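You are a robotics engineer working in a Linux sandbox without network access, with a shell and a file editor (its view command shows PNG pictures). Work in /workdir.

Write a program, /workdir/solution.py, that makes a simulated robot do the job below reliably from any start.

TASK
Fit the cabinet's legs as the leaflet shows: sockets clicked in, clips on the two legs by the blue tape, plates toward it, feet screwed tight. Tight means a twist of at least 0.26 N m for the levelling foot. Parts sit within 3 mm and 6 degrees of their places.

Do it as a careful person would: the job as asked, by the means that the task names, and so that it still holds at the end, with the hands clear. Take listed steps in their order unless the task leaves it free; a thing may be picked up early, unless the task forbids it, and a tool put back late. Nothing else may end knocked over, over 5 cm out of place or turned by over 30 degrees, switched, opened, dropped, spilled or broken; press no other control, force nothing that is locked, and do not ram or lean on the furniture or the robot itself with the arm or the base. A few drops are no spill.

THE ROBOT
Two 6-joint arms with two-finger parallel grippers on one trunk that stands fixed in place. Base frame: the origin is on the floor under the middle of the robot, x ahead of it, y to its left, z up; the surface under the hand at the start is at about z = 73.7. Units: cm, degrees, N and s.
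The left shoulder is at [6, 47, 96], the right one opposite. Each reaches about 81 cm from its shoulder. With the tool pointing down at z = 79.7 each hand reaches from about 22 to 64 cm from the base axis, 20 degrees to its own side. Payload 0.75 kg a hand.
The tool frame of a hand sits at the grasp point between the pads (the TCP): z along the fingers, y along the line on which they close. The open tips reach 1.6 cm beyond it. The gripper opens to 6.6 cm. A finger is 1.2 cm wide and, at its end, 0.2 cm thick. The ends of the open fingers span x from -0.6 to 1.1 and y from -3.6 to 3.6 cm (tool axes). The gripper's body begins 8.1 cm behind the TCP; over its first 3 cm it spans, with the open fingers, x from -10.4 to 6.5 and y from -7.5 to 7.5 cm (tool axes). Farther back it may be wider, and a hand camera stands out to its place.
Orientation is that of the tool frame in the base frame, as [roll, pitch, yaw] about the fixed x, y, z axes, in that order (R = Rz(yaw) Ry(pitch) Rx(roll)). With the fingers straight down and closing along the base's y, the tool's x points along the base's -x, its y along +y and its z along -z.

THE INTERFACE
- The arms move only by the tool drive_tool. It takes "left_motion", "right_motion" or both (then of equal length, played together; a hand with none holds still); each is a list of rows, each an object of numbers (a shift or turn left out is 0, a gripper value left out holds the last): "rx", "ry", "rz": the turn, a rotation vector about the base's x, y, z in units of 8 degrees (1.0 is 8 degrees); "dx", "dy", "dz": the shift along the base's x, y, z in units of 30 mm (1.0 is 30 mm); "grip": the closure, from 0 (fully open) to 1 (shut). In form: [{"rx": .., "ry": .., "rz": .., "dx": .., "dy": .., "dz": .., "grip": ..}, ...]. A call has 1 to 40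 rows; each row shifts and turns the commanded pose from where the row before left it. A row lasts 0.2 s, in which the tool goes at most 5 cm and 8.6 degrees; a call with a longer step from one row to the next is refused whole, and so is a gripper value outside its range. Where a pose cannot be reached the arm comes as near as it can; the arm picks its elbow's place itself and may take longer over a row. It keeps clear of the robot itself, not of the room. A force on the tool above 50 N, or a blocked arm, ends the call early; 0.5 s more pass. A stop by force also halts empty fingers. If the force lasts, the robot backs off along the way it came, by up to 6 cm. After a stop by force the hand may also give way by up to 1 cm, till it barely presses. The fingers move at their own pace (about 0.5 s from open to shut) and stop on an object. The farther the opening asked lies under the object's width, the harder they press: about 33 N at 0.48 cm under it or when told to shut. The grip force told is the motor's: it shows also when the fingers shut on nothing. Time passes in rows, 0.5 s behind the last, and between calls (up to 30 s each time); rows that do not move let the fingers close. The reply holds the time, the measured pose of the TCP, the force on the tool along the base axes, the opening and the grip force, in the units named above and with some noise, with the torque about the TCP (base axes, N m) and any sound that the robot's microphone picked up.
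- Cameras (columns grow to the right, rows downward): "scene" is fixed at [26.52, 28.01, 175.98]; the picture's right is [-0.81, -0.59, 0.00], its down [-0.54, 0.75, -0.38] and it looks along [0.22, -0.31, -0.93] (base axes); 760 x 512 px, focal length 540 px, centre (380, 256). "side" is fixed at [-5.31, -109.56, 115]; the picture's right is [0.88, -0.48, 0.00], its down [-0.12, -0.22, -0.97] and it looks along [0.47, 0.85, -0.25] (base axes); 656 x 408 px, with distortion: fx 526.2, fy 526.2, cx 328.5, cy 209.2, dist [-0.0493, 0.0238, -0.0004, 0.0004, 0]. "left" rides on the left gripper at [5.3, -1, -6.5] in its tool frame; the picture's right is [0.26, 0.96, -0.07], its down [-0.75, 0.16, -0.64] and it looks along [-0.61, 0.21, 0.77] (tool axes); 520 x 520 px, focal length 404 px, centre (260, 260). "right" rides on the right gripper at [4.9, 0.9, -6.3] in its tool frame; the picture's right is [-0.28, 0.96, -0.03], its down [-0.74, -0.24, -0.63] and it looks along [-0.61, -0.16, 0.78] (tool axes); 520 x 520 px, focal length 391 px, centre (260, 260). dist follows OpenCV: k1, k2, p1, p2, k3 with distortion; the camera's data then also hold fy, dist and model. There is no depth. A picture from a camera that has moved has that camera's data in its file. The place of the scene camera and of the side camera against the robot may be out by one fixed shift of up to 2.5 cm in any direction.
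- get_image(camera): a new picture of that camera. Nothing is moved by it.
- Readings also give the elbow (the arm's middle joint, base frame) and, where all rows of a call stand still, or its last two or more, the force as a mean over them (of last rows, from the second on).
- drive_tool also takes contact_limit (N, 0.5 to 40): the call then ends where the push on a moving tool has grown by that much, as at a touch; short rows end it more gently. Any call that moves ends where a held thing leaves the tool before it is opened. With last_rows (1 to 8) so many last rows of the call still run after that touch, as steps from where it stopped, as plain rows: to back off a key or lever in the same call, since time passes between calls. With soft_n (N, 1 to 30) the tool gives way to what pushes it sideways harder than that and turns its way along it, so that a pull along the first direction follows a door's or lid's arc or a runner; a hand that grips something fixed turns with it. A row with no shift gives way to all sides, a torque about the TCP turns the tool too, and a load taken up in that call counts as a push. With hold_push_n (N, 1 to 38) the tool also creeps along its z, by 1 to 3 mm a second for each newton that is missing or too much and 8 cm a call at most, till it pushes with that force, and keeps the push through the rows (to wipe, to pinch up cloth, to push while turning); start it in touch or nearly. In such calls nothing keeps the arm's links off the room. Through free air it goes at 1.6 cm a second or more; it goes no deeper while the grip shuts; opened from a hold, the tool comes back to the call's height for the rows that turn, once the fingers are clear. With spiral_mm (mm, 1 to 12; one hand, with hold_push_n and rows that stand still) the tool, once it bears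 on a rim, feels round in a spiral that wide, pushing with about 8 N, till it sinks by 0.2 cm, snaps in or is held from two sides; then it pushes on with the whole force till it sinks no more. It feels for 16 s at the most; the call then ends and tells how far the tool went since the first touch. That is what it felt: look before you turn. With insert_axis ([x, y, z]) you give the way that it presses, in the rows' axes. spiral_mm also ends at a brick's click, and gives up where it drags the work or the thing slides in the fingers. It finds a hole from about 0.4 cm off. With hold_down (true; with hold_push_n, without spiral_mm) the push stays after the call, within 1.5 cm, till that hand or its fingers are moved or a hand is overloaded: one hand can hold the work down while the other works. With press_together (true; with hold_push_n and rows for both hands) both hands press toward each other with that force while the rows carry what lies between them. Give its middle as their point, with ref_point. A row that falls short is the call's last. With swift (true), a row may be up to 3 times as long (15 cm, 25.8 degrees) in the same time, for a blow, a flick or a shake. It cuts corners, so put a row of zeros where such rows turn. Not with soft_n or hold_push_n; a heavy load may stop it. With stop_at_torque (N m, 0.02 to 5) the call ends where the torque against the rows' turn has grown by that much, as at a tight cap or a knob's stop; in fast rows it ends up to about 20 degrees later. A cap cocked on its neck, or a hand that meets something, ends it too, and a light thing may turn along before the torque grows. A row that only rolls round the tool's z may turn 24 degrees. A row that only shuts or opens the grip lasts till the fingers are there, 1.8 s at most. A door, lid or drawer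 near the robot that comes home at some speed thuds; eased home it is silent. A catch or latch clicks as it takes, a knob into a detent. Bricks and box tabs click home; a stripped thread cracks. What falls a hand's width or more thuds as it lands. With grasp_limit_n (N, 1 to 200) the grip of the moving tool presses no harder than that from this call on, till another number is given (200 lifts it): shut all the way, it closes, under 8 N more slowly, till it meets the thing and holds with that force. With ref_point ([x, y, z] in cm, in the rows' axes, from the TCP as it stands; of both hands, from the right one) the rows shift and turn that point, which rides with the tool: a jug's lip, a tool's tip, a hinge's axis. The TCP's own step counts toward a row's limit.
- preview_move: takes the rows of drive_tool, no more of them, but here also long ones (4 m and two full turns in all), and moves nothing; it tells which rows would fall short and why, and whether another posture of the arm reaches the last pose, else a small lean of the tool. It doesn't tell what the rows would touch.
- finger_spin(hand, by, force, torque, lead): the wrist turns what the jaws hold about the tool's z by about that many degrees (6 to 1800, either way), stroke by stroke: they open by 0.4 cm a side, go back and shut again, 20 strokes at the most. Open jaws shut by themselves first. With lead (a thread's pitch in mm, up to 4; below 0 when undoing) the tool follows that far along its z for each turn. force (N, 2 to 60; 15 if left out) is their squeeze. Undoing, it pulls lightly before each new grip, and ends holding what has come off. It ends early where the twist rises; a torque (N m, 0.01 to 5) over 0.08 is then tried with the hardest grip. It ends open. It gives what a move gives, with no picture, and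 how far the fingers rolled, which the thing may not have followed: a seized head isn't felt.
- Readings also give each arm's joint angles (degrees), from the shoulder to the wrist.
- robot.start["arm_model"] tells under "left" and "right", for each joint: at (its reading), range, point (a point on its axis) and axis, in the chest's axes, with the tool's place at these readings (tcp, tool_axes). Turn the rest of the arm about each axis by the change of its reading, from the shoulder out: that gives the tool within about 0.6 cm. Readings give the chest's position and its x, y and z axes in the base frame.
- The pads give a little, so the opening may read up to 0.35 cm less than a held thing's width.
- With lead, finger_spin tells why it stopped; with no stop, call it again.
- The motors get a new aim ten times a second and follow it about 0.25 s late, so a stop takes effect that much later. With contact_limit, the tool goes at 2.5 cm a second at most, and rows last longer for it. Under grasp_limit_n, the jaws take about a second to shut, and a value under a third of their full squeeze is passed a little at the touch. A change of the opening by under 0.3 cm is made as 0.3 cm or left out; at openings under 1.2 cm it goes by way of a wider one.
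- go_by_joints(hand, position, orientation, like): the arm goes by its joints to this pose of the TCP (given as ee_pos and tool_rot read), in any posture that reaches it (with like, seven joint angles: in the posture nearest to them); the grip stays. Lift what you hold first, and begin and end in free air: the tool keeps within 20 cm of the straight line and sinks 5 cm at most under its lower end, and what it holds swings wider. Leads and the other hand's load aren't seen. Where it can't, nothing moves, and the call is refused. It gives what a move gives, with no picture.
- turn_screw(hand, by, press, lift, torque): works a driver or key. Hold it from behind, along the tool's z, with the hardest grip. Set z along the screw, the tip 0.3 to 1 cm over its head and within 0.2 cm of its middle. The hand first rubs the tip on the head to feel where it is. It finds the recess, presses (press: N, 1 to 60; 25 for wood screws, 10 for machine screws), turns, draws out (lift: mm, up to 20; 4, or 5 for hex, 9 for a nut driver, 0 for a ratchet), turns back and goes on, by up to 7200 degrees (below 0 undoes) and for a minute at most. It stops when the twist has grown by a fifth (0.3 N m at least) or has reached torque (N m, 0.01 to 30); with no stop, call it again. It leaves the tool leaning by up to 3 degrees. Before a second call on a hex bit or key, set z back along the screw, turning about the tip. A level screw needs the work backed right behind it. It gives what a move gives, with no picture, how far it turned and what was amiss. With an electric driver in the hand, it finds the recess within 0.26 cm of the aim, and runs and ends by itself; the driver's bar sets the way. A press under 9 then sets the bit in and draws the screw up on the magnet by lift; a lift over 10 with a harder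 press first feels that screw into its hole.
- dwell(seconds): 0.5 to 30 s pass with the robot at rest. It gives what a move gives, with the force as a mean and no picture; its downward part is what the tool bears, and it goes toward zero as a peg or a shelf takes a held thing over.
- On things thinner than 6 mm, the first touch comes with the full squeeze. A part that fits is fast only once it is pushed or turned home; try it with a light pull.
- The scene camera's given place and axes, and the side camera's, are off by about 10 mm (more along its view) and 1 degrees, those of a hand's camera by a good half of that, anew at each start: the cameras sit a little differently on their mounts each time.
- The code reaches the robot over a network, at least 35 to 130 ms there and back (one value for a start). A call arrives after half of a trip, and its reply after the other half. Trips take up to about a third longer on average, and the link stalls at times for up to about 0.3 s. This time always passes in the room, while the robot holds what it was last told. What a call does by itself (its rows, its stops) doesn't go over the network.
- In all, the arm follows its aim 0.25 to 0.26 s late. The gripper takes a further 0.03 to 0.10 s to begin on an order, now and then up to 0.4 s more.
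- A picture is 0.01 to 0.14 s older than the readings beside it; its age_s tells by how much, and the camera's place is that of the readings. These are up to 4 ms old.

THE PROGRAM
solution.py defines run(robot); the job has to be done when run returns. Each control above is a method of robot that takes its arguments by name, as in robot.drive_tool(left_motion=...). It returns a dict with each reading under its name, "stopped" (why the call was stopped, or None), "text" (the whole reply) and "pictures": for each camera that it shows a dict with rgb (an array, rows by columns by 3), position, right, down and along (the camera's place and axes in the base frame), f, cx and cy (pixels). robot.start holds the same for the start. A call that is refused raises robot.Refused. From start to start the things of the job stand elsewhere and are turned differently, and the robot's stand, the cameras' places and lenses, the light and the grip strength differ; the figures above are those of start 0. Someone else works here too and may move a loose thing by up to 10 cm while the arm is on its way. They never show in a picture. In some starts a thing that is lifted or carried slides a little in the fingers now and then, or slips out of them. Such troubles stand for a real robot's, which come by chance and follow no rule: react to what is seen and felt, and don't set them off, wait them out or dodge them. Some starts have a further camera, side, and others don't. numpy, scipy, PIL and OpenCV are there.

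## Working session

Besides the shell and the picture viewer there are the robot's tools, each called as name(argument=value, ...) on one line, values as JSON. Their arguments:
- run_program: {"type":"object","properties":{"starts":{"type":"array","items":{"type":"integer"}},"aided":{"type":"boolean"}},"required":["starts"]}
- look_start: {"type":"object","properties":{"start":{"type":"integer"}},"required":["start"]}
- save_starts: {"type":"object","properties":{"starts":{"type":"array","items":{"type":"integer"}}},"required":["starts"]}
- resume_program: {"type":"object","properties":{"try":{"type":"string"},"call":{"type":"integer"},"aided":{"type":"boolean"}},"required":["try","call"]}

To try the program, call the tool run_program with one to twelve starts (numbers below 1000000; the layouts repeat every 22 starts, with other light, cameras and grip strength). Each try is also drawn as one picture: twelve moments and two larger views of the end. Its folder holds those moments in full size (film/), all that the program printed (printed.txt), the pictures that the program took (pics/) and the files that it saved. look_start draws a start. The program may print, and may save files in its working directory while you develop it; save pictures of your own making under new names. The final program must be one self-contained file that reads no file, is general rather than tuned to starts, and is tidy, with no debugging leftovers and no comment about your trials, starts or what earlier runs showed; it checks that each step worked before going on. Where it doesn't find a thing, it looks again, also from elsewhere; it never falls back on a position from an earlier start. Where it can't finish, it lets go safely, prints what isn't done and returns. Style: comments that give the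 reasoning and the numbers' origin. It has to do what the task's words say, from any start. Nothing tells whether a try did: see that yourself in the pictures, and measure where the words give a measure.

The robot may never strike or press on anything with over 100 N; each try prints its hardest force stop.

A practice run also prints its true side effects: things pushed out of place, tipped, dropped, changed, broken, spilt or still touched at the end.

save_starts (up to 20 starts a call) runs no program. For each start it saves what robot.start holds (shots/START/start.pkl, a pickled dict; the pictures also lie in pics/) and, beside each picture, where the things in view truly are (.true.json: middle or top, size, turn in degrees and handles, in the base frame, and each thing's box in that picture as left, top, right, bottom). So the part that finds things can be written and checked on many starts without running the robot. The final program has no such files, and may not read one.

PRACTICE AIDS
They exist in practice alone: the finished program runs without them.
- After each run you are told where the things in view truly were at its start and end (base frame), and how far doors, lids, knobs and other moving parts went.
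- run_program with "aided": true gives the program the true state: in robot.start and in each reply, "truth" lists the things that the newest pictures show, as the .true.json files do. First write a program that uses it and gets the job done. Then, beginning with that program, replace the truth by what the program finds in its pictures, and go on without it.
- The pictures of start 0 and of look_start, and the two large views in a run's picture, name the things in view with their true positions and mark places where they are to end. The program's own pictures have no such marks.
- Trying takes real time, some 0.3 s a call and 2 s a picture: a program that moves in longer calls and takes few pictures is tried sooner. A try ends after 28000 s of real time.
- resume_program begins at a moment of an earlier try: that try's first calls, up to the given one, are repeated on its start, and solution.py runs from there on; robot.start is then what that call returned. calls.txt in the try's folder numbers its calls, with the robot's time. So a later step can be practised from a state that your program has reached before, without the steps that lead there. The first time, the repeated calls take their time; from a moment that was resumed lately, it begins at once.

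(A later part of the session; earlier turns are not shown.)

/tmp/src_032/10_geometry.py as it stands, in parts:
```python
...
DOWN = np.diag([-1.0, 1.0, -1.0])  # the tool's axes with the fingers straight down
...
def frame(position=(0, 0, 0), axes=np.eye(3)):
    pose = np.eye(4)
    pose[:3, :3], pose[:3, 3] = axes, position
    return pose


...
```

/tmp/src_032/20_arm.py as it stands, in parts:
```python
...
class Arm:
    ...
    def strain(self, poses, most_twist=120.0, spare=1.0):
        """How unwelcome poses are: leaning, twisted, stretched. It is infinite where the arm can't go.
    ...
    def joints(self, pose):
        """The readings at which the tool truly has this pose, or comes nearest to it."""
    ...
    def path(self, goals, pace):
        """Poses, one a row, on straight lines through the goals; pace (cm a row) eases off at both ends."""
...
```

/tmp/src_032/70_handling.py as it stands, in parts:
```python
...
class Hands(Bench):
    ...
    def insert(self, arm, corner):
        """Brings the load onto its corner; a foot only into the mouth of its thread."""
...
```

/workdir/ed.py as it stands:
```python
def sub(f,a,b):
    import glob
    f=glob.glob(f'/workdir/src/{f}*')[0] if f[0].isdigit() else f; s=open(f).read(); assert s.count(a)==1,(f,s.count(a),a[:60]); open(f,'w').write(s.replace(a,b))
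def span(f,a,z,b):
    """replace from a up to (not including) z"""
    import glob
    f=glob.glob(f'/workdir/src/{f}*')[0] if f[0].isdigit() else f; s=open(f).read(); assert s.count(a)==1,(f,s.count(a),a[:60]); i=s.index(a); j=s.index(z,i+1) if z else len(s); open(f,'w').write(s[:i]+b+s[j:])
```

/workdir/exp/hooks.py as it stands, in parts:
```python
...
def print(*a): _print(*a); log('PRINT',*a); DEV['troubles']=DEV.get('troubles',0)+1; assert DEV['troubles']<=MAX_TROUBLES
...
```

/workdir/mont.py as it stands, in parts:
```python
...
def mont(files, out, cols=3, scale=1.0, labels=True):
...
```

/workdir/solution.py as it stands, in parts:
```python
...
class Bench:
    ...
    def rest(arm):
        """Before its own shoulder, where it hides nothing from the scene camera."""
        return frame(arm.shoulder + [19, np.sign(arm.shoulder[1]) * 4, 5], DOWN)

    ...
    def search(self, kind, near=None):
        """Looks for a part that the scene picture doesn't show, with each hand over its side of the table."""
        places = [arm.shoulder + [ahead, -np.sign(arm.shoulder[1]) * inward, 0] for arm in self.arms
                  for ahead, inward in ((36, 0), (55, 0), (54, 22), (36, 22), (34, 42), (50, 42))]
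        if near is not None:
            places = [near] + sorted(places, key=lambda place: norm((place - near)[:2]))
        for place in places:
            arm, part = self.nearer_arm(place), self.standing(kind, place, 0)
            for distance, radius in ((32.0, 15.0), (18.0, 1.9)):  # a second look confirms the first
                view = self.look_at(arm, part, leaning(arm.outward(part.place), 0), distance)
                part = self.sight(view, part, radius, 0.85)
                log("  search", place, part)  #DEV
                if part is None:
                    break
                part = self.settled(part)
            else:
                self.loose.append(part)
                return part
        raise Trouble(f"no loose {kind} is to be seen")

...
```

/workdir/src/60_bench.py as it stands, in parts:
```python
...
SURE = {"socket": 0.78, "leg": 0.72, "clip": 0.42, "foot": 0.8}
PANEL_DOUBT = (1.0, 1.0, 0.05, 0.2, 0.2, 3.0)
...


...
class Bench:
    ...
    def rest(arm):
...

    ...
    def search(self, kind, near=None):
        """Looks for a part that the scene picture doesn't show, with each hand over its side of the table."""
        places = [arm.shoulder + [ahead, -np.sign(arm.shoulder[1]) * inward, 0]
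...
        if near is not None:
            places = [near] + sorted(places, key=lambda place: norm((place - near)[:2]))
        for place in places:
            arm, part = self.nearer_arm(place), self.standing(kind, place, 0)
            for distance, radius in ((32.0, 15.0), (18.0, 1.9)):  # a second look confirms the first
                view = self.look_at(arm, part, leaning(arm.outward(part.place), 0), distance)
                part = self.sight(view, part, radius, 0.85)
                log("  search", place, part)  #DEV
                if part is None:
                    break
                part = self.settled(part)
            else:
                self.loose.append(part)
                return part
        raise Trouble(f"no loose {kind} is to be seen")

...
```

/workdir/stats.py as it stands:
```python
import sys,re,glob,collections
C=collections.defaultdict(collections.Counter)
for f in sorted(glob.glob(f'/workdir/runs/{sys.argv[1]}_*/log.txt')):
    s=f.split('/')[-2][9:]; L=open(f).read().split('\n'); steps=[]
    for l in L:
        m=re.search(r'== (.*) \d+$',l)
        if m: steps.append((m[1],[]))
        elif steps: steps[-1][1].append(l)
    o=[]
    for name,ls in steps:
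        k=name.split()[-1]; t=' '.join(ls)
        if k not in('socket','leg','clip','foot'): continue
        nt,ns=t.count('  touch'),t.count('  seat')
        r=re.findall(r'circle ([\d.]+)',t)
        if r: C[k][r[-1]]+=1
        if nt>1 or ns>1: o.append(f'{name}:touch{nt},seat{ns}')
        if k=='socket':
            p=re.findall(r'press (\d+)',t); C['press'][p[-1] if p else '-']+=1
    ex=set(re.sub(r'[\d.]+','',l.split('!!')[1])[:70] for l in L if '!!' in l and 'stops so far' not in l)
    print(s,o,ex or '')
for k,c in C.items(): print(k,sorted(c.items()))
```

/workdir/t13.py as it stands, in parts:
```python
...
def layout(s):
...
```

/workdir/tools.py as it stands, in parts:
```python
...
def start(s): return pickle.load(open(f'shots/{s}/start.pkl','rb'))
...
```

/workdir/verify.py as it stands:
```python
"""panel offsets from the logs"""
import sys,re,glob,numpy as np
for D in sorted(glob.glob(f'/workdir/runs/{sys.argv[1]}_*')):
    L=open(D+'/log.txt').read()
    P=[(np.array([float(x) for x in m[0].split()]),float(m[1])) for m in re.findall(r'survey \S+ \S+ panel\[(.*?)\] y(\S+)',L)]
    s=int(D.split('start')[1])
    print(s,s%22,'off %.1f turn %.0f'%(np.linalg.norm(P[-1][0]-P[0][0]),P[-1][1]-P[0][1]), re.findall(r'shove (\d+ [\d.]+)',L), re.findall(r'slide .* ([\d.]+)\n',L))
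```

View /workdir/v/a.png

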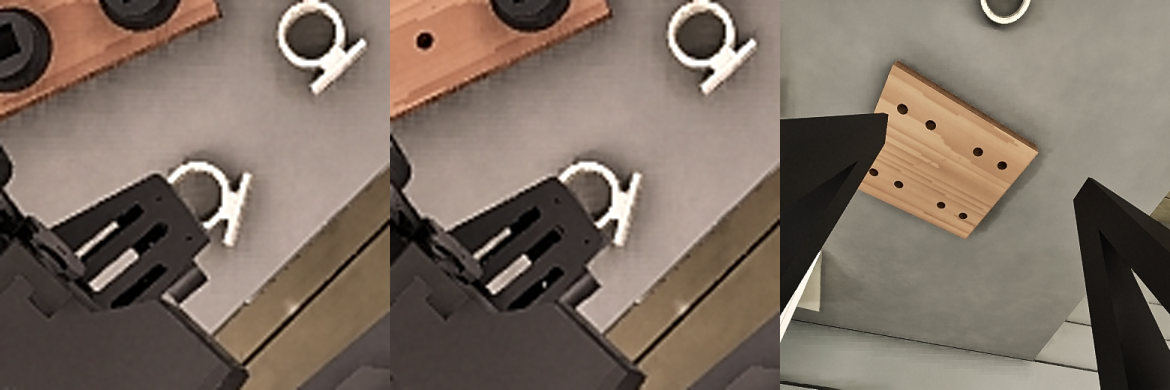

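```bash
cd /workdir && cat > /tmp/e5.py <<'E'
import sys; sys.path.insert(0,'/workdir')
from ed import *
sub('60','''        places = [arm.shoulder + [ahead, -np.sign(arm.shoulder[1]) * inward, 0] for arm in self.arms
                  for ahead, inward in ((36, 0), (55, 0), (54, 22), (36, 22), (34, 42), (50, 42))]
''','''        places = [arm.shoulder + [ahead, -np.sign(arm.shoulder[1]) * inward, 0]
                  for arm in self.arms for ahead, inward in SEARCH_PLACES]
''')
sub('60','''PANEL_DOUBT = (1.0, 1.0, 0.05, 0.2, 0.2, 3.0)
''','''PANEL_DOUBT = (1.0, 1.0, 0.05, 0.2, 0.2, 3.0)
# Ahead of a shoulder and inward from it; a look takes in 8 cm before such a place, and 15 cm beyond and beside it.
SEARCH_PLACES = ((29, -4), (44, -4), (57, 0), (54, 20), (40, 20), (27, 20), (30, 42), (50, 42))
''')
sub('60','''"""Before its own shoulder, where it hides nothing from the scene camera."""
        return frame(arm.shoulder + [19, np.sign(arm.shoulder[1]) * 4, 5], DOWN)''','''"""Before its own shoulder, where it hides little of the table from the scene camera."""
        return frame(arm.shoulder + [18, np.sign(arm.shoulder[1]) * 7, 5], DOWN)''')
E
python3 /tmp/e5.py && cat > /tmp/a4.py <<'E'
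import sys; sys.path.insert(0,'/workdir')
from t13 import *
print(np.array([start(s)['pictures']['scene']['position'] for s in range(26)]).min(0),np.array([start(s)['pictures']['scene']['position'] for s in range(26)]).max(0))
j=layout(11); G=[]
j.travel=lambda arm,pose,grip=None:G.append((arm,pose)); j.view=lambda arm:None; j.sight=lambda *a:None
try: j.search('clip')
except Trouble: pass
for arm,p in G[:8]: print(p[:3,3],'%.1f'%arm.strain(p),end='; ')
for a in j.arms: print(a.joints(j.rest(a)))
print(a.limits.T)
ims=[cv2.resize(start(s)['pictures']['side']['rgb'][:,:,::-1],(290,180),interpolation=cv2.INTER_AREA) for s in range(22) if 'side' in start(s)['pictures']]
print(len(ims)); mont(ims,'/workdir/v/a.png',4,1)
E
python3 /tmp/a4.py
```

```text
[  8.24 -23.53 174.1 ] [ 70.55  39.01 214.58]
[25.87 47.88 97.98] 0.0; [40.74 48.31 99.89] 0.0; [53.53 45.16 97.98] 0.0; [50.48 28.56 97.98] 0.0; [36.71 29.58 99.9 ] 0.0; [24.29 31.15 97.98] inf; [28.99 11.63 99.9 ] 0.0; [45.34 11.53 99.63] 0.5; [-21.25 -31.2  128.42  -0.    82.78 -21.25]
[-21.25 -31.21 128.42   0.    82.79 -21.25]
[[-175. -104.    2. -175. -105. -175.]
 [ 175.   70.  178.  175.  126.  175.]]
22
```

View /workdir/v/a.png

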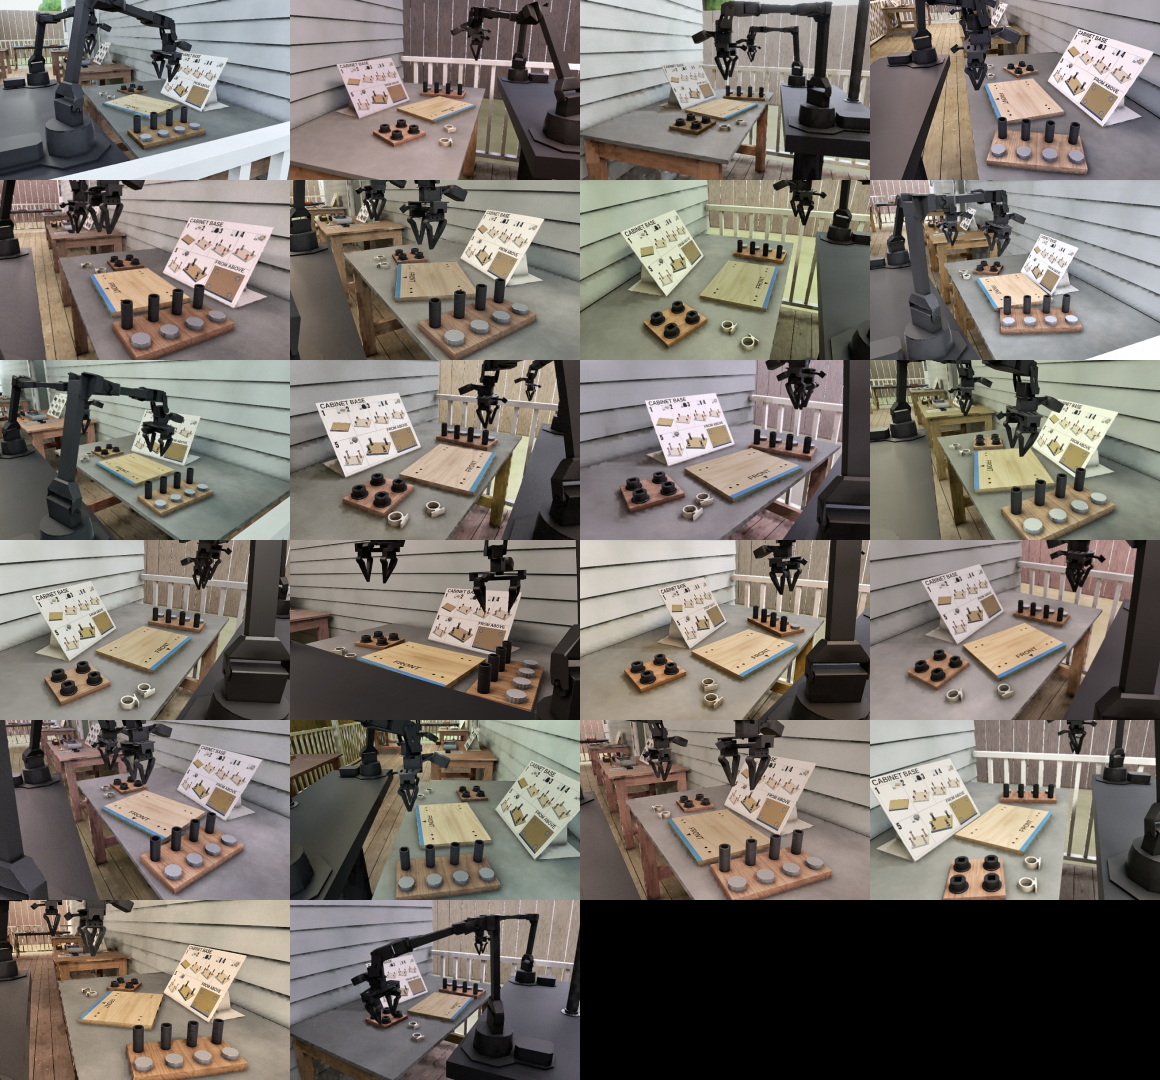

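```bash
cd /workdir && sed -i 's/(40, 20), (27, 20)/(40, 20), (29, 20)/' src/60_bench.py && ./build.sh final && awk 'length>120' solution.py | head -3; ./build.sh dev && rm -rf /tmp/src_033 && cp -r src /tmp/src_033
```

```text
(no output)
```

run_program(starts=[331,332,333,334,336,337,338,339,341,343,344,345])

```text
start 331: the program ran to its end; ended at 1694 s after 897 calls; force stops 0; side effects: none; picture: runs/033_start331/film.png
truly, at the start (base frame, cm): cabinet floor panel middle [53.5, -4.0, 74.0], turned -122.0 degrees; cabinet leg middle [43.3, -31.7, 77.9], turned 87.0 degrees; kick board clip middle [43.9, 37.4, 74.0], turned -76.0 degrees; cabinet leg middle [50.9, -32.1, 77.9], turned 1.0 degrees; kick board clip middle [43.9, 23.7, 74.0], turned -144.0 degrees; cabinet leg middle [58.6, -32.5, 77.9], turned 87.0 degrees; cabinet leg middle [66.3, -32.9, 77.9], turned 87.0 degrees; leg socket middle [62.3, 39.4, 75.6], turned -126.0 degrees; levelling foot middle [42.8, -39.3, 75.1], turned -41.0 degrees; leg socket middle [57.4, 32.7, 75.6], turned -126.0 degrees; levelling foot middle [50.5, -39.7, 75.1], turned -113.0 degrees; leg socket middle [69.0, 34.5, 75.6], turned -126.0 degrees; levelling foot middle [58.2, -40.1, 75.1], turned -56.0 degrees; leg socket middle [64.1, 27.8, 75.6], turned -126.0 degrees; levelling foot middle [65.8, -40.5, 75.1], turned 76.0 degrees
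truly, at the end (base frame, cm): cabinet floor panel middle [53.4, -1.6, 74.0], turned -98.0 degrees; cabinet leg middle [59.9, -15.1, 80.0], turned 82.0 degrees; kick board clip middle [46.5, 11.9, 78.2], turned -95.0 degrees; cabinet leg middle [46.9, 11.9, 80.0], turned -8.0 degrees; kick board clip middle [43.0, -12.7, 78.2], turned -99.0 degrees; cabinet leg middle [43.4, -12.8, 80.0], turned 172.0 degrees; cabinet leg middle [63.4, 9.6, 80.0], turned 172.0 degrees; leg socket middle [63.5, 9.6, 75.6], turned -98.0 degrees; levelling foot middle [46.9, 11.9, 84.2], turned -162.0 degrees; leg socket middle [47.0, 12.0, 75.6], turned -98.0 degrees; levelling foot middle [59.9, -15.1, 84.2], turned 86.0 degrees; leg socket middle [43.4, -12.8, 75.6], turned -98.0 degrees; levelling foot middle [43.4, -12.8, 84.2], turned 169.0 degrees; leg socket middle [59.9, -15.2, 75.6], turned -98.0 degrees; levelling foot middle [63.4, 9.6, 84.2], turned -58.0 degrees; leg block middle [54.5, -36.2, 74.2], turned -93.0 degrees
All legs are fitted.

start 332: the program ran to its end; ended at 1502 s after 839 calls; force stops 0; side effects: none; picture: runs/033_start332/film.png
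truly, at the start (base frame, cm): cabinet floor panel middle [53.3, -0.2, 74.8], turned -112.0 degrees; cabinet leg middle [31.6, -32.4, 79.0], turned -2.0 degrees; kick board clip middle [44.7, 34.8, 74.8], turned -66.0 degrees; cabinet leg middle [40.0, -32.3, 79.0], turned 91.0 degrees; kick board clip middle [38.6, 24.9, 74.8], turned -137.0 degrees; cabinet leg middle [48.4, -32.3, 79.0], turned -87.0 degrees; cabinet leg middle [56.7, -32.2, 79.0], turned 5.0 degrees; leg socket middle [57.2, 40.4, 76.4], turned -101.0 degrees; levelling foot middle [31.7, -40.7, 76.0], turned -37.0 degrees; leg socket middle [55.0, 31.6, 76.4], turned 76.0 degrees; levelling foot middle [40.1, -40.6, 76.0], turned 43.0 degrees; leg socket middle [66.0, 38.2, 76.4], turned 76.0 degrees; levelling foot middle [48.4, -40.5, 76.0], turned -151.0 degrees; leg socket middle [63.8, 29.4, 76.4], turned 76.0 degrees; levelling foot middle [56.8, -40.5, 76.0], turned -168.0 degrees; leg block middle [44.2, -36.5, 75.0], turned -89.0 degrees
truly, at the end (base frame, cm): cabinet floor panel middle [52.6, -1.1, 74.8], turned -88.0 degrees; cabinet leg middle [62.0, -14.4, 81.3], turned 2.0 degrees; kick board clip middle [43.4, -15.0, 79.3], turned -89.0 degrees; cabinet leg middle [43.9, -15.0, 81.3], turned 92.0 degrees; kick board clip middle [42.5, 12.1, 79.3], turned -87.0 degrees; cabinet leg middle [43.0, 12.2, 81.3], turned -88.0 degrees; cabinet leg middle [61.2, 12.8, 81.3], turned 92.0 degrees; leg socket middle [61.2, 12.8, 76.4], turned -88.0 degrees; levelling foot middle [61.2, 12.8, 85.9], turned 71.0 degrees; leg socket middle [43.1, 12.2, 76.4], turned 92.0 degrees; levelling foot middle [43.0, 12.2, 85.9], turned 146.0 degrees; leg socket middle [43.9, -15.0, 76.4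], turned 92.0 degrees; levelling foot middle [43.9, -15.0, 85.9], turned -56.0 degrees; leg socket middle [62.1, -14.5, 76.4], turned 92.0 degrees; levelling foot middle [62.0, -14.4, 85.9], turned -87.0 degrees; leg block middle [44.1, -36.6, 75.0], turned -89.0 degrees
All legs are fitted.

start 333: the program ran to its end; ended at 1645 s after 962 calls; force stops 0; side effects: none; picture: runs/033_start333/film.png
truly, at the start (base frame, cm): cabinet floor panel middle [53.7, 11.2, 75.7], turned -83.0 degrees; cabinet leg middle [42.7, -16.8, 79.5], turned 74.0 degrees; kick board clip middle [42.5, 54.7, 75.7], turned -74.0 degrees; cabinet leg middle [50.0, -19.0, 79.5], turned -18.0 degrees; kick board clip middle [42.2, 38.9, 75.7], turned -156.0 degrees; cabinet leg middle [57.4, -21.1, 79.5], turned -111.0 degrees; cabinet leg middle [64.8, -23.2, 79.5], turned -110.0 degrees; leg socket middle [55.1, 47.7, 77.2], turned -66.0 degrees; levelling foot middle [40.6, -24.1, 76.8], turned -145.0 degrees; leg socket middle [58.4, 40.1, 77.2], turned -66.0 degrees; levelling foot middle [47.9, -26.2, 76.8], turned -30.0 degrees; leg socket middle [62.7, 51.1, 77.2], turned -66.0 degrees; levelling foot middle [55.3, -28.4, 76.8], turned -93.0 degrees; leg socket middle [66.0, 43.4, 77.2], turned -66.0 degrees; levelling foot middle [62.7, -30.5, 76.8], turned -152.0 degrees; leg block middle [52.6, -23.7, 75.9], turned -106.0 degrees
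truly, at the end (base frame, cm): cabinet floor panel middle [53.3, 7.4, 75.7], turned -103.0 degrees; cabinet leg middle [58.6, -6.6, 81.6], turned 77.0 degrees; kick board clip middle [47.5, 21.4, 79.8], turned -101.0 degrees; cabinet leg middle [42.4, -2.9, 81.6], turned -13.0 degrees; kick board clip middle [42.0, -2.8, 79.8], turned -104.0 degrees; cabinet leg middle [47.9, 21.4, 81.6], turned -13.0 degrees; cabinet leg middle [64.2, 17.7, 81.6], turned -103.0 degrees; leg socket middle [64.2, 17.7, 77.2], turned -103.0 degrees; levelling foot middle [58.6, -6.6, 85.9], turned -50.0 degrees; leg socket middle [48.0, 21.4, 77.2], turned -103.0 degrees; levelling foot middle [42.4, -2.9, 85.9], turned 78.0 degrees; leg socket middle [58.6, -6.7, 77.2], turned -103.0 degrees; levelling foot middle [47.9, 21.4, 85.9], turned 18.0 degrees; leg socket middle [42.4, -3.0, 77.2], turned -103.0 degrees; levelling foot middle [64.2, 17.7, 85.9], turned -19.0 degrees
All legs are fitted.

start 334: the program ran to its end; ended at 1591 s after 885 calls; force stops 0; side effects: none; picture: runs/033_start334/film.png
truly, at the start (base frame, cm): cabinet floor panel middle [55.0, 1.0, 74.5], turned -94.0 degrees; cabinet leg middle [39.4, -27.6, 78.8], turned 177.0 degrees; kick board clip middle [44.3, 40.4, 74.5], turned -95.0 degrees; cabinet leg middle [48.0, -27.5, 78.8], turned -88.0 degrees; kick board clip middle [49.0, 28.1, 74.5], turned -91.0 degrees; cabinet leg middle [56.6, -27.5, 78.8], turned 90.0 degrees; cabinet leg middle [65.2, -27.4, 78.8], turned 178.0 degrees; leg socket middle [60.3, 38.6, 76.2], turned 84.0 degrees; levelling foot middle [39.5, -36.1, 75.7], turned 54.0 degrees; leg socket middle [59.4, 29.3, 76.2], turned 84.0 degrees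; levelling foot middle [48.1, -36.0, 75.7], turned 160.0 degrees; leg socket middle [69.5, 37.6, 76.2], turned 84.0 degrees; levelling foot middle [56.6, -36.0, 75.7], turned -134.0 degrees; leg socket middle [68.6, 28.4, 76.2], turned 84.0 degrees; levelling foot middle [65.2, -35.9, 75.7], turned 154.0 degrees; leg block middle [52.3, -31.9, 74.7], turned -90.0 degrees
truly, at the end (base frame, cm): cabinet floor panel middle [54.6, 0.2, 74.5], turned -95.0 degrees; cabinet leg middle [62.6, -14.4, 81.2], turned 175.0 degrees; kick board clip middle [46.2, 14.9, 79.1], turned -93.0 degrees; cabinet leg middle [44.1, -12.9, 81.2], turned -95.0 degrees; kick board clip middle [43.6, -12.8, 79.1], turned -96.0 degrees; cabinet leg middle [46.5, 14.9, 81.2], turned 175.0 degrees; cabinet leg middle [65.0, 13.3, 81.2], turned 175.0 degrees; leg socket middle [65.0, 13.4, 76.2], turned 85.0 degrees; levelling foot middle [44.1, -12.9, 85.9], turned 96.0 degrees; leg socket middle [46.5, 14.9, 76.2], turned 85.0 degrees; levelling foot middle [46.5, 14.9, 85.9], turned -136.0 degrees; leg socket middle [62.7, -14.5, 76.2], turned 85.0 degrees; levelling foot middle [62.6, -14.4, 85.9], turned -99.0 degrees; leg socket middle [44.1, -12.9, 76.2], turned 85.0 degrees; levelling foot middle [65.0, 13.3, 85.9], turned -136.0 degrees; leg block middle [52.3, -31.9, 74.7], turned -90.0 degrees
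All legs are fitted.

start 336: the program ran to its end; ended at 3542 s after 1188 calls; force stops 0; side effects: lg foot3 on the floor; picture: runs/033_start336/film.png
truly, at the start (base frame, cm): cabinet floor panel middle [50.7, 6.6, 74.8], turned -89.0 degrees; cabinet leg middle [38.3, -23.8, 78.8], turned 87.0 degrees; kick board clip middle [38.3, 42.6, 74.8], turned -29.0 degrees; cabinet leg middle [46.3, -24.3, 78.8], turned 1.0 degrees; kick board clip middle [46.9, 37.9, 74.8], turned -101.0 degrees; cabinet leg middle [54.3, -24.8, 78.8], turned -98.0 degrees; cabinet leg middle [62.4, -25.3, 78.8], turned 172.0 degrees; leg socket middle [63.1, 47.8, 76.4], turned -112.0 degrees; levelling foot middle [37.8, -31.7, 75.9], turned 57.0 degrees; leg socket middle [59.8, 39.7, 76.4], turned -112.0 degrees; levelling foot middle [45.8, -32.2, 75.9], turned 96.0 degrees; leg socket middle [71.2, 44.4, 76.4], turned -112.0 degrees; levelling foot middle [53.9, -32.7, 75.9], turned 51.0 degrees; leg socket middle [67.8, 36.4, 76.4], turned -112.0 degrees; levelling foot middle [61.9, -33.2, 75.9], turned -23.0 degrees; leg block middle [50.1, -28.6, 75.0], turned -93.0 degrees
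truly, at the end (base frame, cm): cabinet floor panel middle [50.4, 4.1, 74.8], turned -98.0 degrees; cabinet leg middle [57.1, -10.1, 81.0], turned 81.0 degrees; kick board clip middle [39.4, -7.6, 79.1], turned -99.0 degrees; cabinet leg middle [39.8, -7.7, 81.0], turned -8.0 degrees; kick board clip middle [43.1, 18.3, 79.1], turned -97.0 degrees; cabinet leg middle [43.5, 18.3, 81.0], turned -8.0 degrees; cabinet leg middle [60.8, 15.8, 81.0], turned 172.0 degrees; leg socket middle [60.9, 15.8, 76.4], turned -98.0 degrees; levelling foot middle [60.8, 15.8, 85.5], turned 178.0 degrees; leg socket middle [43.6, 18.3, 76.4], turned -98.0 degrees; levelling foot middle [57.1, -10.1, 85.5], turned 169.0 degrees; leg socket middle [39.9, -7.7, 76.4], turned -98.0 degrees; levelling foot middle [39.8, -7.7, 85.5], turned 139.0 degrees; leg socket middle [57.1, -10.1, 76.4], turned -98.0 degrees; levelling foot middle [43.4, -2.5, 1.5], turned -28.0 degrees
back left foot: the right arm was stopped (stopped in row 35 (right hand): the held thing left the tool; the commanded pose is now the measured one)
back left foot: no loose foot is to be seen
front left foot: no loose foot is to be seen
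front left foot: no loose foot is to be seen
front left foot: no loose foot is to be seen
front left foot: no loose foot is to be seen
front left foot: no loose foot is to be seen
front left foot: no loose foot is to be seen
Not done: front left foot

start 337: the program ran to its end; ended at 1650 s after 928 calls; force stops 0; side effects: none; picture: runs/033_start337/film.png
truly, at the start (base frame, cm): cabinet floor panel middle [58.1, -2.4, 74.6], turned -99.0 degrees; cabinet leg middle [42.8, -27.2, 78.9], turned 65.0 degrees; kick board clip middle [43.4, 36.0, 74.6], turned -100.0 degrees; cabinet leg middle [50.7, -30.8, 78.9], turned 157.0 degrees; kick board clip middle [42.6, 27.6, 74.6], turned -164.0 degrees; cabinet leg middle [58.7, -34.5, 78.9], turned 65.0 degrees; cabinet leg middle [66.7, -38.1, 78.9], turned -29.0 degrees; leg socket middle [60.1, 40.7, 76.3], turned 51.0 degrees; levelling foot middle [39.2, -35.0, 75.8], turned 89.0 degrees; leg socket middle [54.1, 33.3, 76.3], turned 51.0 degrees; levelling foot middle [47.2, -38.7, 75.8], turned -3.0 degrees; leg socket middle [67.5, 34.7, 76.3], turned 51.0 degrees; levelling foot middle [55.1, -42.3, 75.8], turned 53.0 degrees; leg socket middle [61.5, 27.3, 76.3], turned 54.0 degrees; levelling foot middle [63.1, -46.0, 75.8], turned -43.0 degrees; leg block middle [52.9, -36.7, 74.8], turned -115.0 degrees
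truly, at the end (base frame, cm): cabinet floor panel middle [57.6, 0.4, 74.6], turned -95.0 degrees; cabinet leg middle [46.8, -12.9, 81.4], turned 85.0 degrees; kick board clip middle [46.3, -12.8, 79.3], turned -97.0 degrees; cabinet leg middle [65.7, -14.7, 81.4], turned 175.0 degrees; kick board clip middle [48.9, 15.4, 79.3], turned -94.0 degrees; cabinet leg middle [49.5, 15.4, 81.4], turned 85.0 degrees; cabinet leg middle [68.4, 13.6, 81.4], turned -5.0 degrees; leg socket middle [68.4, 13.7, 76.3], turned 85.0 degrees; levelling foot middle [65.7, -14.7, 86.2], turned -127.0 degrees; leg socket middle [49.5, 15.4, 76.3], turned 85.0 degrees; levelling foot middle [46.8, -12.9, 86.2], turned 158.0 degrees; leg socket middle [46.8, -13.0, 76.3], turned 85.0 degrees; levelling foot middle [49.5, 15.4, 86.2], turned -126.0 degrees; leg socket middle [65.7, -14.7, 76.3], turned 85.0 degrees; levelling foot middle [68.4, 13.6, 86.2], turned 143.0 degrees; leg block middle [52.9, -36.7, 74.8], turned -115.0 degrees
All legs are fitted.

start 338: the program ran to its end; ended at 1858 s after 1215 calls; force stops 0; side effects: none; picture: runs/033_start338/film.png
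truly, at the start (base frame, cm): cabinet floor panel middle [60.3, 5.5, 75.3], turned -86.0 degrees; cabinet leg middle [45.5, -28.9, 79.4], turned 0.0 degrees; kick board clip middle [48.0, 41.1, 75.3], turned -71.0 degrees; cabinet leg middle [53.6, -28.9, 79.4], turned 90.0 degrees; kick board clip middle [42.2, 33.4, 75.3], turned -108.0 degrees; cabinet leg middle [61.7, -28.9, 79.4], turned 90.0 degrees; cabinet leg middle [69.8, -28.9, 79.4], turned 90.0 degrees; leg socket middle [55.8, 43.0, 76.9], turned -86.0 degrees; levelling foot middle [45.5, -37.0, 76.5], turned 132.0 degrees; leg socket middle [56.4, 34.3, 76.9], turned -86.0 degrees; levelling foot middle [53.6, -36.9, 76.5], turned -129.0 degrees; leg socket middle [64.5, 43.7, 76.9], turned -86.0 degrees; levelling foot middle [61.7, -36.9, 76.5], turned 121.0 degrees; leg socket middle [65.2, 34.9, 76.9], turned -86.0 degrees; levelling foot middle [69.8, -36.9, 76.5], turned 124.0 degrees; leg block middle [57.7, -33.0, 75.5], turned -90.0 degrees
truly, at the end (base frame, cm): cabinet floor panel middle [58.6, 2.6, 75.3], turned -92.0 degrees; cabinet leg middle [66.8, -10.9, 81.6], turned -2.0 degrees; kick board clip middle [48.9, -10.1, 79.7], turned -91.0 degrees; cabinet leg middle [49.3, -10.2, 81.6], turned 88.0 degrees; kick board clip middle [49.8, 16.2, 79.7], turned -92.0 degrees; cabinet leg middle [50.3, 16.2, 81.6], turned 178.0 degrees; cabinet leg middle [67.8, 15.5, 81.6], turned 178.0 degrees; leg socket middle [67.9, 15.4, 76.9], turned -92.0 degrees; levelling foot middle [50.3, 16.2, 86.1], turned -81.0 degrees; leg socket middle [50.3, 16.2, 76.9], turned -92.0 degrees; levelling foot middle [49.3, -10.2, 86.1], turned -6.0 degrees; leg socket middle [66.8, -11.0, 76.9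], turned -92.0 degrees; levelling foot middle [66.8, -10.9, 86.1], turned -132.0 degrees; leg socket middle [49.2, -10.2, 76.9], turned -92.0 degrees; levelling foot middle [67.8, 15.5, 86.1], turned -66.0 degrees
All legs are fitted.

start 339: the program ran to its end; ended at 1552 s after 838 calls; force stops 0; side effects: none; picture: runs/033_start339/film.png
truly, at the start (base frame, cm): cabinet floor panel middle [48.9, 3.3, 74.0], turned -87.0 degrees; cabinet leg middle [43.2, -26.6, 78.4], turned 85.0 degrees; kick board clip middle [47.3, 45.7, 74.0], turned -79.0 degrees; cabinet leg middle [51.9, -27.4, 78.4], turned 85.0 degrees; kick board clip middle [40.5, 36.0, 74.0], turned -119.0 degrees; cabinet leg middle [60.7, -28.3, 78.4], turned 82.0 degrees; cabinet leg middle [69.4, -29.1, 78.4], turned 85.0 degrees; leg socket middle [55.6, 42.5, 75.8], turned 93.0 degrees; levelling foot middle [42.4, -35.2, 75.3], turned -101.0 degrees; leg socket middle [56.2, 33.1, 75.8], turned 93.0 degrees; levelling foot middle [51.1, -36.1, 75.3], turned -150.0 degrees; leg socket middle [65.1, 43.1, 75.8], turned 96.0 degrees; levelling foot middle [59.9, -36.9, 75.3], turned -8.0 degrees; leg socket middle [65.7, 33.6, 75.8], turned 93.0 degrees; levelling foot middle [68.6, -37.7, 75.3], turned -76.0 degrees; leg block middle [55.9, -32.3, 74.2], turned -95.0 degrees
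truly, at the end (base frame, cm): cabinet floor panel middle [48.4, -0.7, 74.0], turned -90.0 degrees; cabinet leg middle [57.7, -15.0, 80.8], turned 90.0 degrees; kick board clip middle [38.5, 13.6, 78.8], turned -90.0 degrees; cabinet leg middle [38.7, -14.8, 80.8], turned 89.0 degrees; kick board clip middle [38.2, -14.8, 78.8], turned -89.0 degrees; cabinet leg middle [39.0, 13.6, 80.8], turned 90.0 degrees; cabinet leg middle [57.9, 13.5, 80.8], turned 180.0 degrees; leg socket middle [58.0, 13.5, 75.8], turned 90.0 degrees; levelling foot middle [57.7, -15.0, 85.7], turned 91.0 degrees; leg socket middle [39.0, 13.7, 75.8], turned 90.0 degrees; levelling foot middle [38.7, -14.8, 85.7], turned 56.0 degrees; leg socket middle [57.7, -15.0, 75.8], turned 90.0 degrees; levelling foot middle [39.0, 13.6, 85.7], turned -149.0 degrees; leg socket middle [38.8, -14.8, 75.8], turned 90.0 degrees; levelling foot middle [57.9, 13.5, 85.7], turned 154.0 degrees
All legs are fitted.

start 341: the program ran to its end; ended at 1511 s after 800 calls; force stops 0; side effects: none; picture: runs/033_start341/film.png
truly, at the start (base frame, cm): cabinet floor panel middle [50.8, 7.5, 74.8], turned -103.0 degrees; cabinet leg middle [40.1, -27.2, 79.2], turned 98.0 degrees; kick board clip middle [31.6, 45.1, 74.8], turned -54.0 degrees; cabinet leg middle [48.9, -26.0, 79.2], turned 98.0 degrees; kick board clip middle [35.3, 32.9, 74.8], turned -87.0 degrees; cabinet leg middle [57.6, -24.8, 79.2], turned -173.0 degrees; cabinet leg middle [66.4, -23.5, 79.2], turned 94.0 degrees; leg socket middle [47.7, 49.6, 76.5], turned 77.0 degrees; levelling foot middle [41.3, -35.8, 76.0], turned 48.0 degrees; leg socket middle [45.4, 40.2, 76.5], turned 77.0 degrees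; levelling foot middle [50.1, -34.6, 76.0], turned -104.0 degrees; leg socket middle [57.0, 47.3, 76.5], turned 77.0 degrees; levelling foot middle [58.9, -33.4, 76.0], turned 81.0 degrees; leg socket middle [54.7, 38.0, 76.5], turned 77.0 degrees; levelling foot middle [67.6, -32.2, 76.0], turned 1.0 degrees; leg block middle [53.9, -29.8, 75.0], turned -82.0 degrees
truly, at the end (base frame, cm): cabinet floor panel middle [51.5, 4.3, 74.8], turned -85.0 degrees; cabinet leg middle [62.2, -9.2, 81.6], turned 95.0 degrees; kick board clip middle [42.5, -10.8, 79.5], turned -84.0 degrees; cabinet leg middle [43.1, -10.8, 81.6], turned 95.0 degrees; kick board clip middle [40.2, 17.7, 79.5], turned -84.0 degrees; cabinet leg middle [40.7, 17.8, 81.6], turned -85.0 degrees; cabinet leg middle [59.8, 19.4, 81.6], turned 95.0 degrees; leg socket middle [43.1, -10.8, 76.5], turned 95.0 degrees; levelling foot middle [43.1, -10.8, 86.5], turned -132.0 degrees; leg socket middle [59.9, 19.4, 76.5], turned 95.0 degrees; levelling foot middle [40.7, 17.8, 86.5], turned 69.0 degrees; leg socket middle [62.2, -9.3, 76.5], turned -85.0 degrees; levelling foot middle [62.2, -9.2, 86.5], turned -110.0 degrees; leg socket middle [40.8, 17.9, 76.5], turned 95.0 degrees; levelling foot middle [59.8, 19.4, 86.5], turned -148.0 degrees; socket block middle [51.1, 43.8, 74.8], turned -103.0 degrees
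All legs are fitted.

start 343: the program ran to its end; ended at 1527 s after 885 calls; force stops 0; side effects: none; picture: runs/033_start343/film.png
truly, at the start (base frame, cm): cabinet floor panel middle [47.9, 7.1, 74.4], turned -93.0 degrees; cabinet leg middle [34.9, -23.5, 78.8], turned -178.0 degrees; kick board clip middle [36.9, 44.0, 74.4], turned -60.0 degrees; cabinet leg middle [43.7, -23.0, 78.8], turned -174.0 degrees; kick board clip middle [34.2, 33.2, 74.4], turned -86.0 degrees; cabinet leg middle [52.6, -22.5, 78.8], turned 93.0 degrees; cabinet leg middle [61.5, -21.9, 78.8], turned 93.0 degrees; leg socket middle [51.9, 43.5, 76.2], turned 98.0 degrees; levelling foot middle [35.4, -32.2, 75.7], turned 175.0 degrees; leg socket middle [53.3, 34.0, 76.2], turned 98.0 degrees; levelling foot middle [44.2, -31.7, 75.7], turned -8.0 degrees; leg socket middle [61.4, 44.9, 76.2], turned 98.0 degrees; levelling foot middle [53.1, -31.2, 75.7], turned -2.0 degrees; leg socket middle [62.8, 35.4, 76.2], turned 100.0 degrees; levelling foot middle [62.0, -30.7, 75.7], turned 130.0 degrees; leg block middle [48.4, -27.2, 74.6], turned -87.0 degrees
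truly, at the end (base frame, cm): cabinet floor panel middle [45.2, 3.7, 74.4], turned -94.0 degrees; cabinet leg middle [53.6, -11.4, 81.3], turned 176.0 degrees; kick board clip middle [33.9, -9.9, 79.2], turned -96.0 degrees; cabinet leg middle [34.4, -10.0, 81.3], turned 176.0 degrees; kick board clip middle [36.1, 18.9, 79.2], turned -95.0 degrees; cabinet leg middle [36.6, 18.8, 81.3], turned 176.0 degrees; cabinet leg middle [55.8, 17.5, 81.3], turned 176.0 degrees; leg socket middle [55.9, 17.4, 76.2], turned 86.0 degrees; levelling foot middle [36.6, 18.8, 86.2], turned -146.0 degrees; leg socket middle [36.7, 18.9, 76.2], turned 86.0 degrees; levelling foot middle [53.6, -11.4, 86.2], turned 36.0 degrees; leg socket middle [53.7, -11.5, 76.2], turned 86.0 degrees; levelling foot middle [34.4, -10.0, 86.2], turned 51.0 degrees; leg socket middle [34.5, -10.0, 76.2], turned 86.0 degrees; levelling foot middle [55.8, 17.5, 86.2], turned -159.0 degrees; socket block middle [57.2, 39.5, 74.4], turned -82.0 degrees
All legs are fitted.

start 344: the program ran to its end; ended at 1705 s after 964 calls; force stops 0; side effects: none; picture: runs/033_start344/film.png
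truly, at the start (base frame, cm): cabinet floor panel middle [49.5, 10.9, 74.7], turned -96.0 degrees; cabinet leg middle [46.2, -16.9, 78.7], turned 67.0 degrees; kick board clip middle [37.3, 45.3, 74.7], turned -84.0 degrees; cabinet leg middle [53.6, -20.0, 78.7], turned 67.0 degrees; kick board clip middle [43.7, 40.0, 74.7], turned -119.0 degrees; cabinet leg middle [61.1, -23.1, 78.7], turned 71.0 degrees; cabinet leg middle [68.5, -26.1, 78.7], turned 154.0 degrees; leg socket middle [59.8, 52.1, 76.3], turned -100.0 degrees; levelling foot middle [43.2, -24.2, 75.9], turned 95.0 degrees; leg socket middle [58.3, 43.5, 76.3], turned -100.0 degrees; levelling foot middle [50.6, -27.3, 75.9], turned -125.0 degrees; leg socket middle [68.4, 50.6, 76.3], turned -100.0 degrees; levelling foot middle [58.0, -30.4, 75.9], turned -128.0 degrees; leg socket middle [66.9, 42.0, 76.3], turned -100.0 degrees; levelling foot middle [65.4, -33.5, 75.9], turned 111.0 degrees
truly, at the end (base frame, cm): cabinet floor panel middle [51.0, 7.4, 74.7], turned -105.0 degrees; cabinet leg middle [55.9, -7.5, 81.0], turned 75.0 degrees; kick board clip middle [45.6, 22.4, 79.1], turned -106.0 degrees; cabinet leg middle [39.1, -2.9, 81.0], turned 75.0 degrees; kick board clip middle [38.7, -2.7, 79.1], turned -108.0 degrees; cabinet leg middle [46.0, 22.3, 81.0], turned 165.0 degrees; cabinet leg middle [62.8, 17.8, 81.0], turned 165.0 degrees; leg socket middle [62.9, 17.8, 76.3], turned -105.0 degrees; levelling foot middle [46.0, 22.3, 85.4], turned -176.0 degrees; leg socket middle [46.1, 22.4, 76.3], turned -105.0 degrees; levelling foot middle [39.1, -2.9, 85.4], turned -11.0 degrees; leg socket middle [39.1, -2.9, 76.3], turned -105.0 degrees; levelling foot middle [55.9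, -7.5, 85.4], turned -41.0 degrees; leg socket middle [55.9, -7.5, 76.3], turned -105.0 degrees; levelling foot middle [62.8, 17.8, 85.4], turned -123.0 degrees
All legs are fitted.

start 345: the program ran to its end; ended at 1588 s after 929 calls; force stops 0; side effects: none; picture: runs/033_start345/film.png
truly, at the start (base frame, cm): cabinet floor panel middle [51.3, 7.5, 74.5], turned -108.0 degrees; cabinet leg middle [44.0, -26.2, 78.4], turned 94.0 degrees; kick board clip middle [51.4, 42.7, 74.5], turned -43.0 degrees; cabinet leg middle [51.8, -25.6, 78.4], turned 94.0 degrees; kick board clip middle [39.5, 32.2, 74.5], turned -118.0 degrees; cabinet leg middle [59.7, -25.0, 78.4], turned -90.0 degrees; cabinet leg middle [67.5, -24.4, 78.4], turned 91.0 degrees; leg socket middle [61.9, 40.2, 76.1], turned -88.0 degrees; levelling foot middle [44.6, -34.0, 75.6], turned -154.0 degrees; leg socket middle [62.2, 31.7, 76.1], turned -88.0 degrees; levelling foot middle [52.4, -33.4, 75.6], turned -59.0 degrees; leg socket middle [70.5, 40.6, 76.1], turned -88.0 degrees; levelling foot middle [60.3, -32.8, 75.6], turned -85.0 degrees; leg socket middle [70.8, 32.0, 76.1], turned -88.0 degrees; levelling foot middle [68.1, -32.2, 75.6], turned 47.0 degrees
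truly, at the end (base frame, cm): cabinet floor panel middle [50.5, 4.1, 74.5], turned -102.0 degrees; cabinet leg middle [56.2, -10.1, 80.6], turned 78.0 degrees; kick board clip middle [39.1, -6.6, 78.8], turned -103.0 degrees; cabinet leg middle [44.7, 18.4, 80.6], turned 168.0 degrees; kick board clip middle [44.2, 18.4, 78.8], turned -100.0 degrees; cabinet leg middle [39.5, -6.7, 80.6], turned -12.0 degrees; cabinet leg middle [61.4, 14.9, 80.6], turned 168.0 degrees; leg socket middle [44.7, 18.4, 76.1], turned -102.0 degrees; levelling foot middle [39.5, -6.7, 84.9], turned 46.0 degrees; leg socket middle [61.4, 14.9, 76.1], turned -102.0 degrees; levelling foot middle [44.7, 18.4, 85.0], turned 105.0 degrees; leg socket middle [56.3, -10.2, 76.1], turned -102.0 degrees; levelling foot middle [56.2, -10.1, 84.9], turned 113.0 degrees; leg socket middle [39.6, -6.7, 76.1], turned -102.0 degrees; levelling foot middle [61.4, 14.9, 84.9], turned -81.0 degrees
All legs are fitted.
```

```bash
cd /workdir && ls && ls tries 2>/dev/null | tail -20; diff -r src /tmp/src_033 && echo same; cat build.sh; cat lg.sh
```

```text
__pycache__
base0.py
base1.py
build.sh
cal6.py
calfit.py
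calstudy.py
dev.py
ed.py
exp
kp.py
lg.sh
mkresume.py
mont.py
mp.py
pics
pv.py
runs
sag.py
shots
solution.py
src
start0
stats.py
t1.py
t10.py
t11.py
t12.py
t13.py
t14.py
t15.py
t16.py
t17.py
t18.py
t19.py
t2.py
t20.py
t21.py
t3.py
t4.py
t5.py
t6.py
t7.py
t8.py
t9.py
tools.py
tr.py
v
verify.py
same
#!/bin/bash
# build.sh dev|final
cd /workdir
if [ "$1" = final ]; then cat src/*.py | grep -v '#DEV' > solution.py; else cat src/*.py exp/hooks.py $2 > solution.py; fi
python3 -m py_compile solution.py
#!/bin/bash
# lg.sh run from_pattern count
f=$(ls -d runs/$1* | head -1)/log.txt
grep -A${3:-30} -m1 -- "$2" $f | grep -v '  block \|survey' | sed 's/ goal az.*ln [0-9]*//; s/ sl [0-9.-]*//' | cut -c1-${4:-150}
```

```bash
cd /workdir && python3 stats.py 033 2>&1 | tail -30; python3 verify.py 033 2>&1 | tail -30
```

```text
331 [] 
332 [] 
333 ['front right socket:touch1,seat2'] 
334 ['front left clip:touch0,seat2'] 
336 ['front right clip:touch0,seat2'] {" ['heard: thud, thud, thud', 'stopped in row  (right hand): the held t"}
337 [] 
338 ['front right socket:touch1,seat2', 'front left clip:touch0,seat2', 'front right clip:touch0,seat2'] 
339 [] 
341 [] 
343 [] 
344 ['front right socket:touch2,seat1', 'back right socket:touch2,seat1'] 
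345 ['front left socket:touch1,seat2', 'front right socket:touch1,seat2', 'back left socket:touch1,seat2'] 
socket [('0.00', 37), ('0.08', 9), ('0.16', 2)]
press [('18', 11), ('23', 9), ('28', 16), ('33', 9), ('38', 3)]
leg [('0.00', 29), ('0.08', 18), ('0.16', 1)]
clip [('0.00', 23), ('0.08', 1)]
foot [('0.00', 46), ('0.08', 1)]
331 1 off 2.4 turn 24 ['90 13.00'] ['57.11']
332 2 off 1.1 turn 23 ['90 12.00'] ['56.92']
333 3 off 3.8 turn -21 ['90 11.00'] ['61.24']
334 4 off 0.9 turn 0 ['90 13.50'] ['55.53']
336 6 off 2.5 turn -9 ['90 7.50'] ['58.16']
337 7 off 2.8 turn 4 ['90 16.50'] ['56.87']
338 8 off 3.4 turn -7 ['90 12.50'] ['61.80']
339 9 off 4.0 turn -4 ['90 8.00'] ['55.60']
341 11 off 3.3 turn 18 ['90 12.50'] ['56.67']
343 13 off 4.3 turn -2 ['90 6.50'] ['56.99']
344 14 off 3.8 turn -9 ['90 7.50'] ['60.50']
345 15 off 3.5 turn 7 ['90 9.00'] ['57.21']
```

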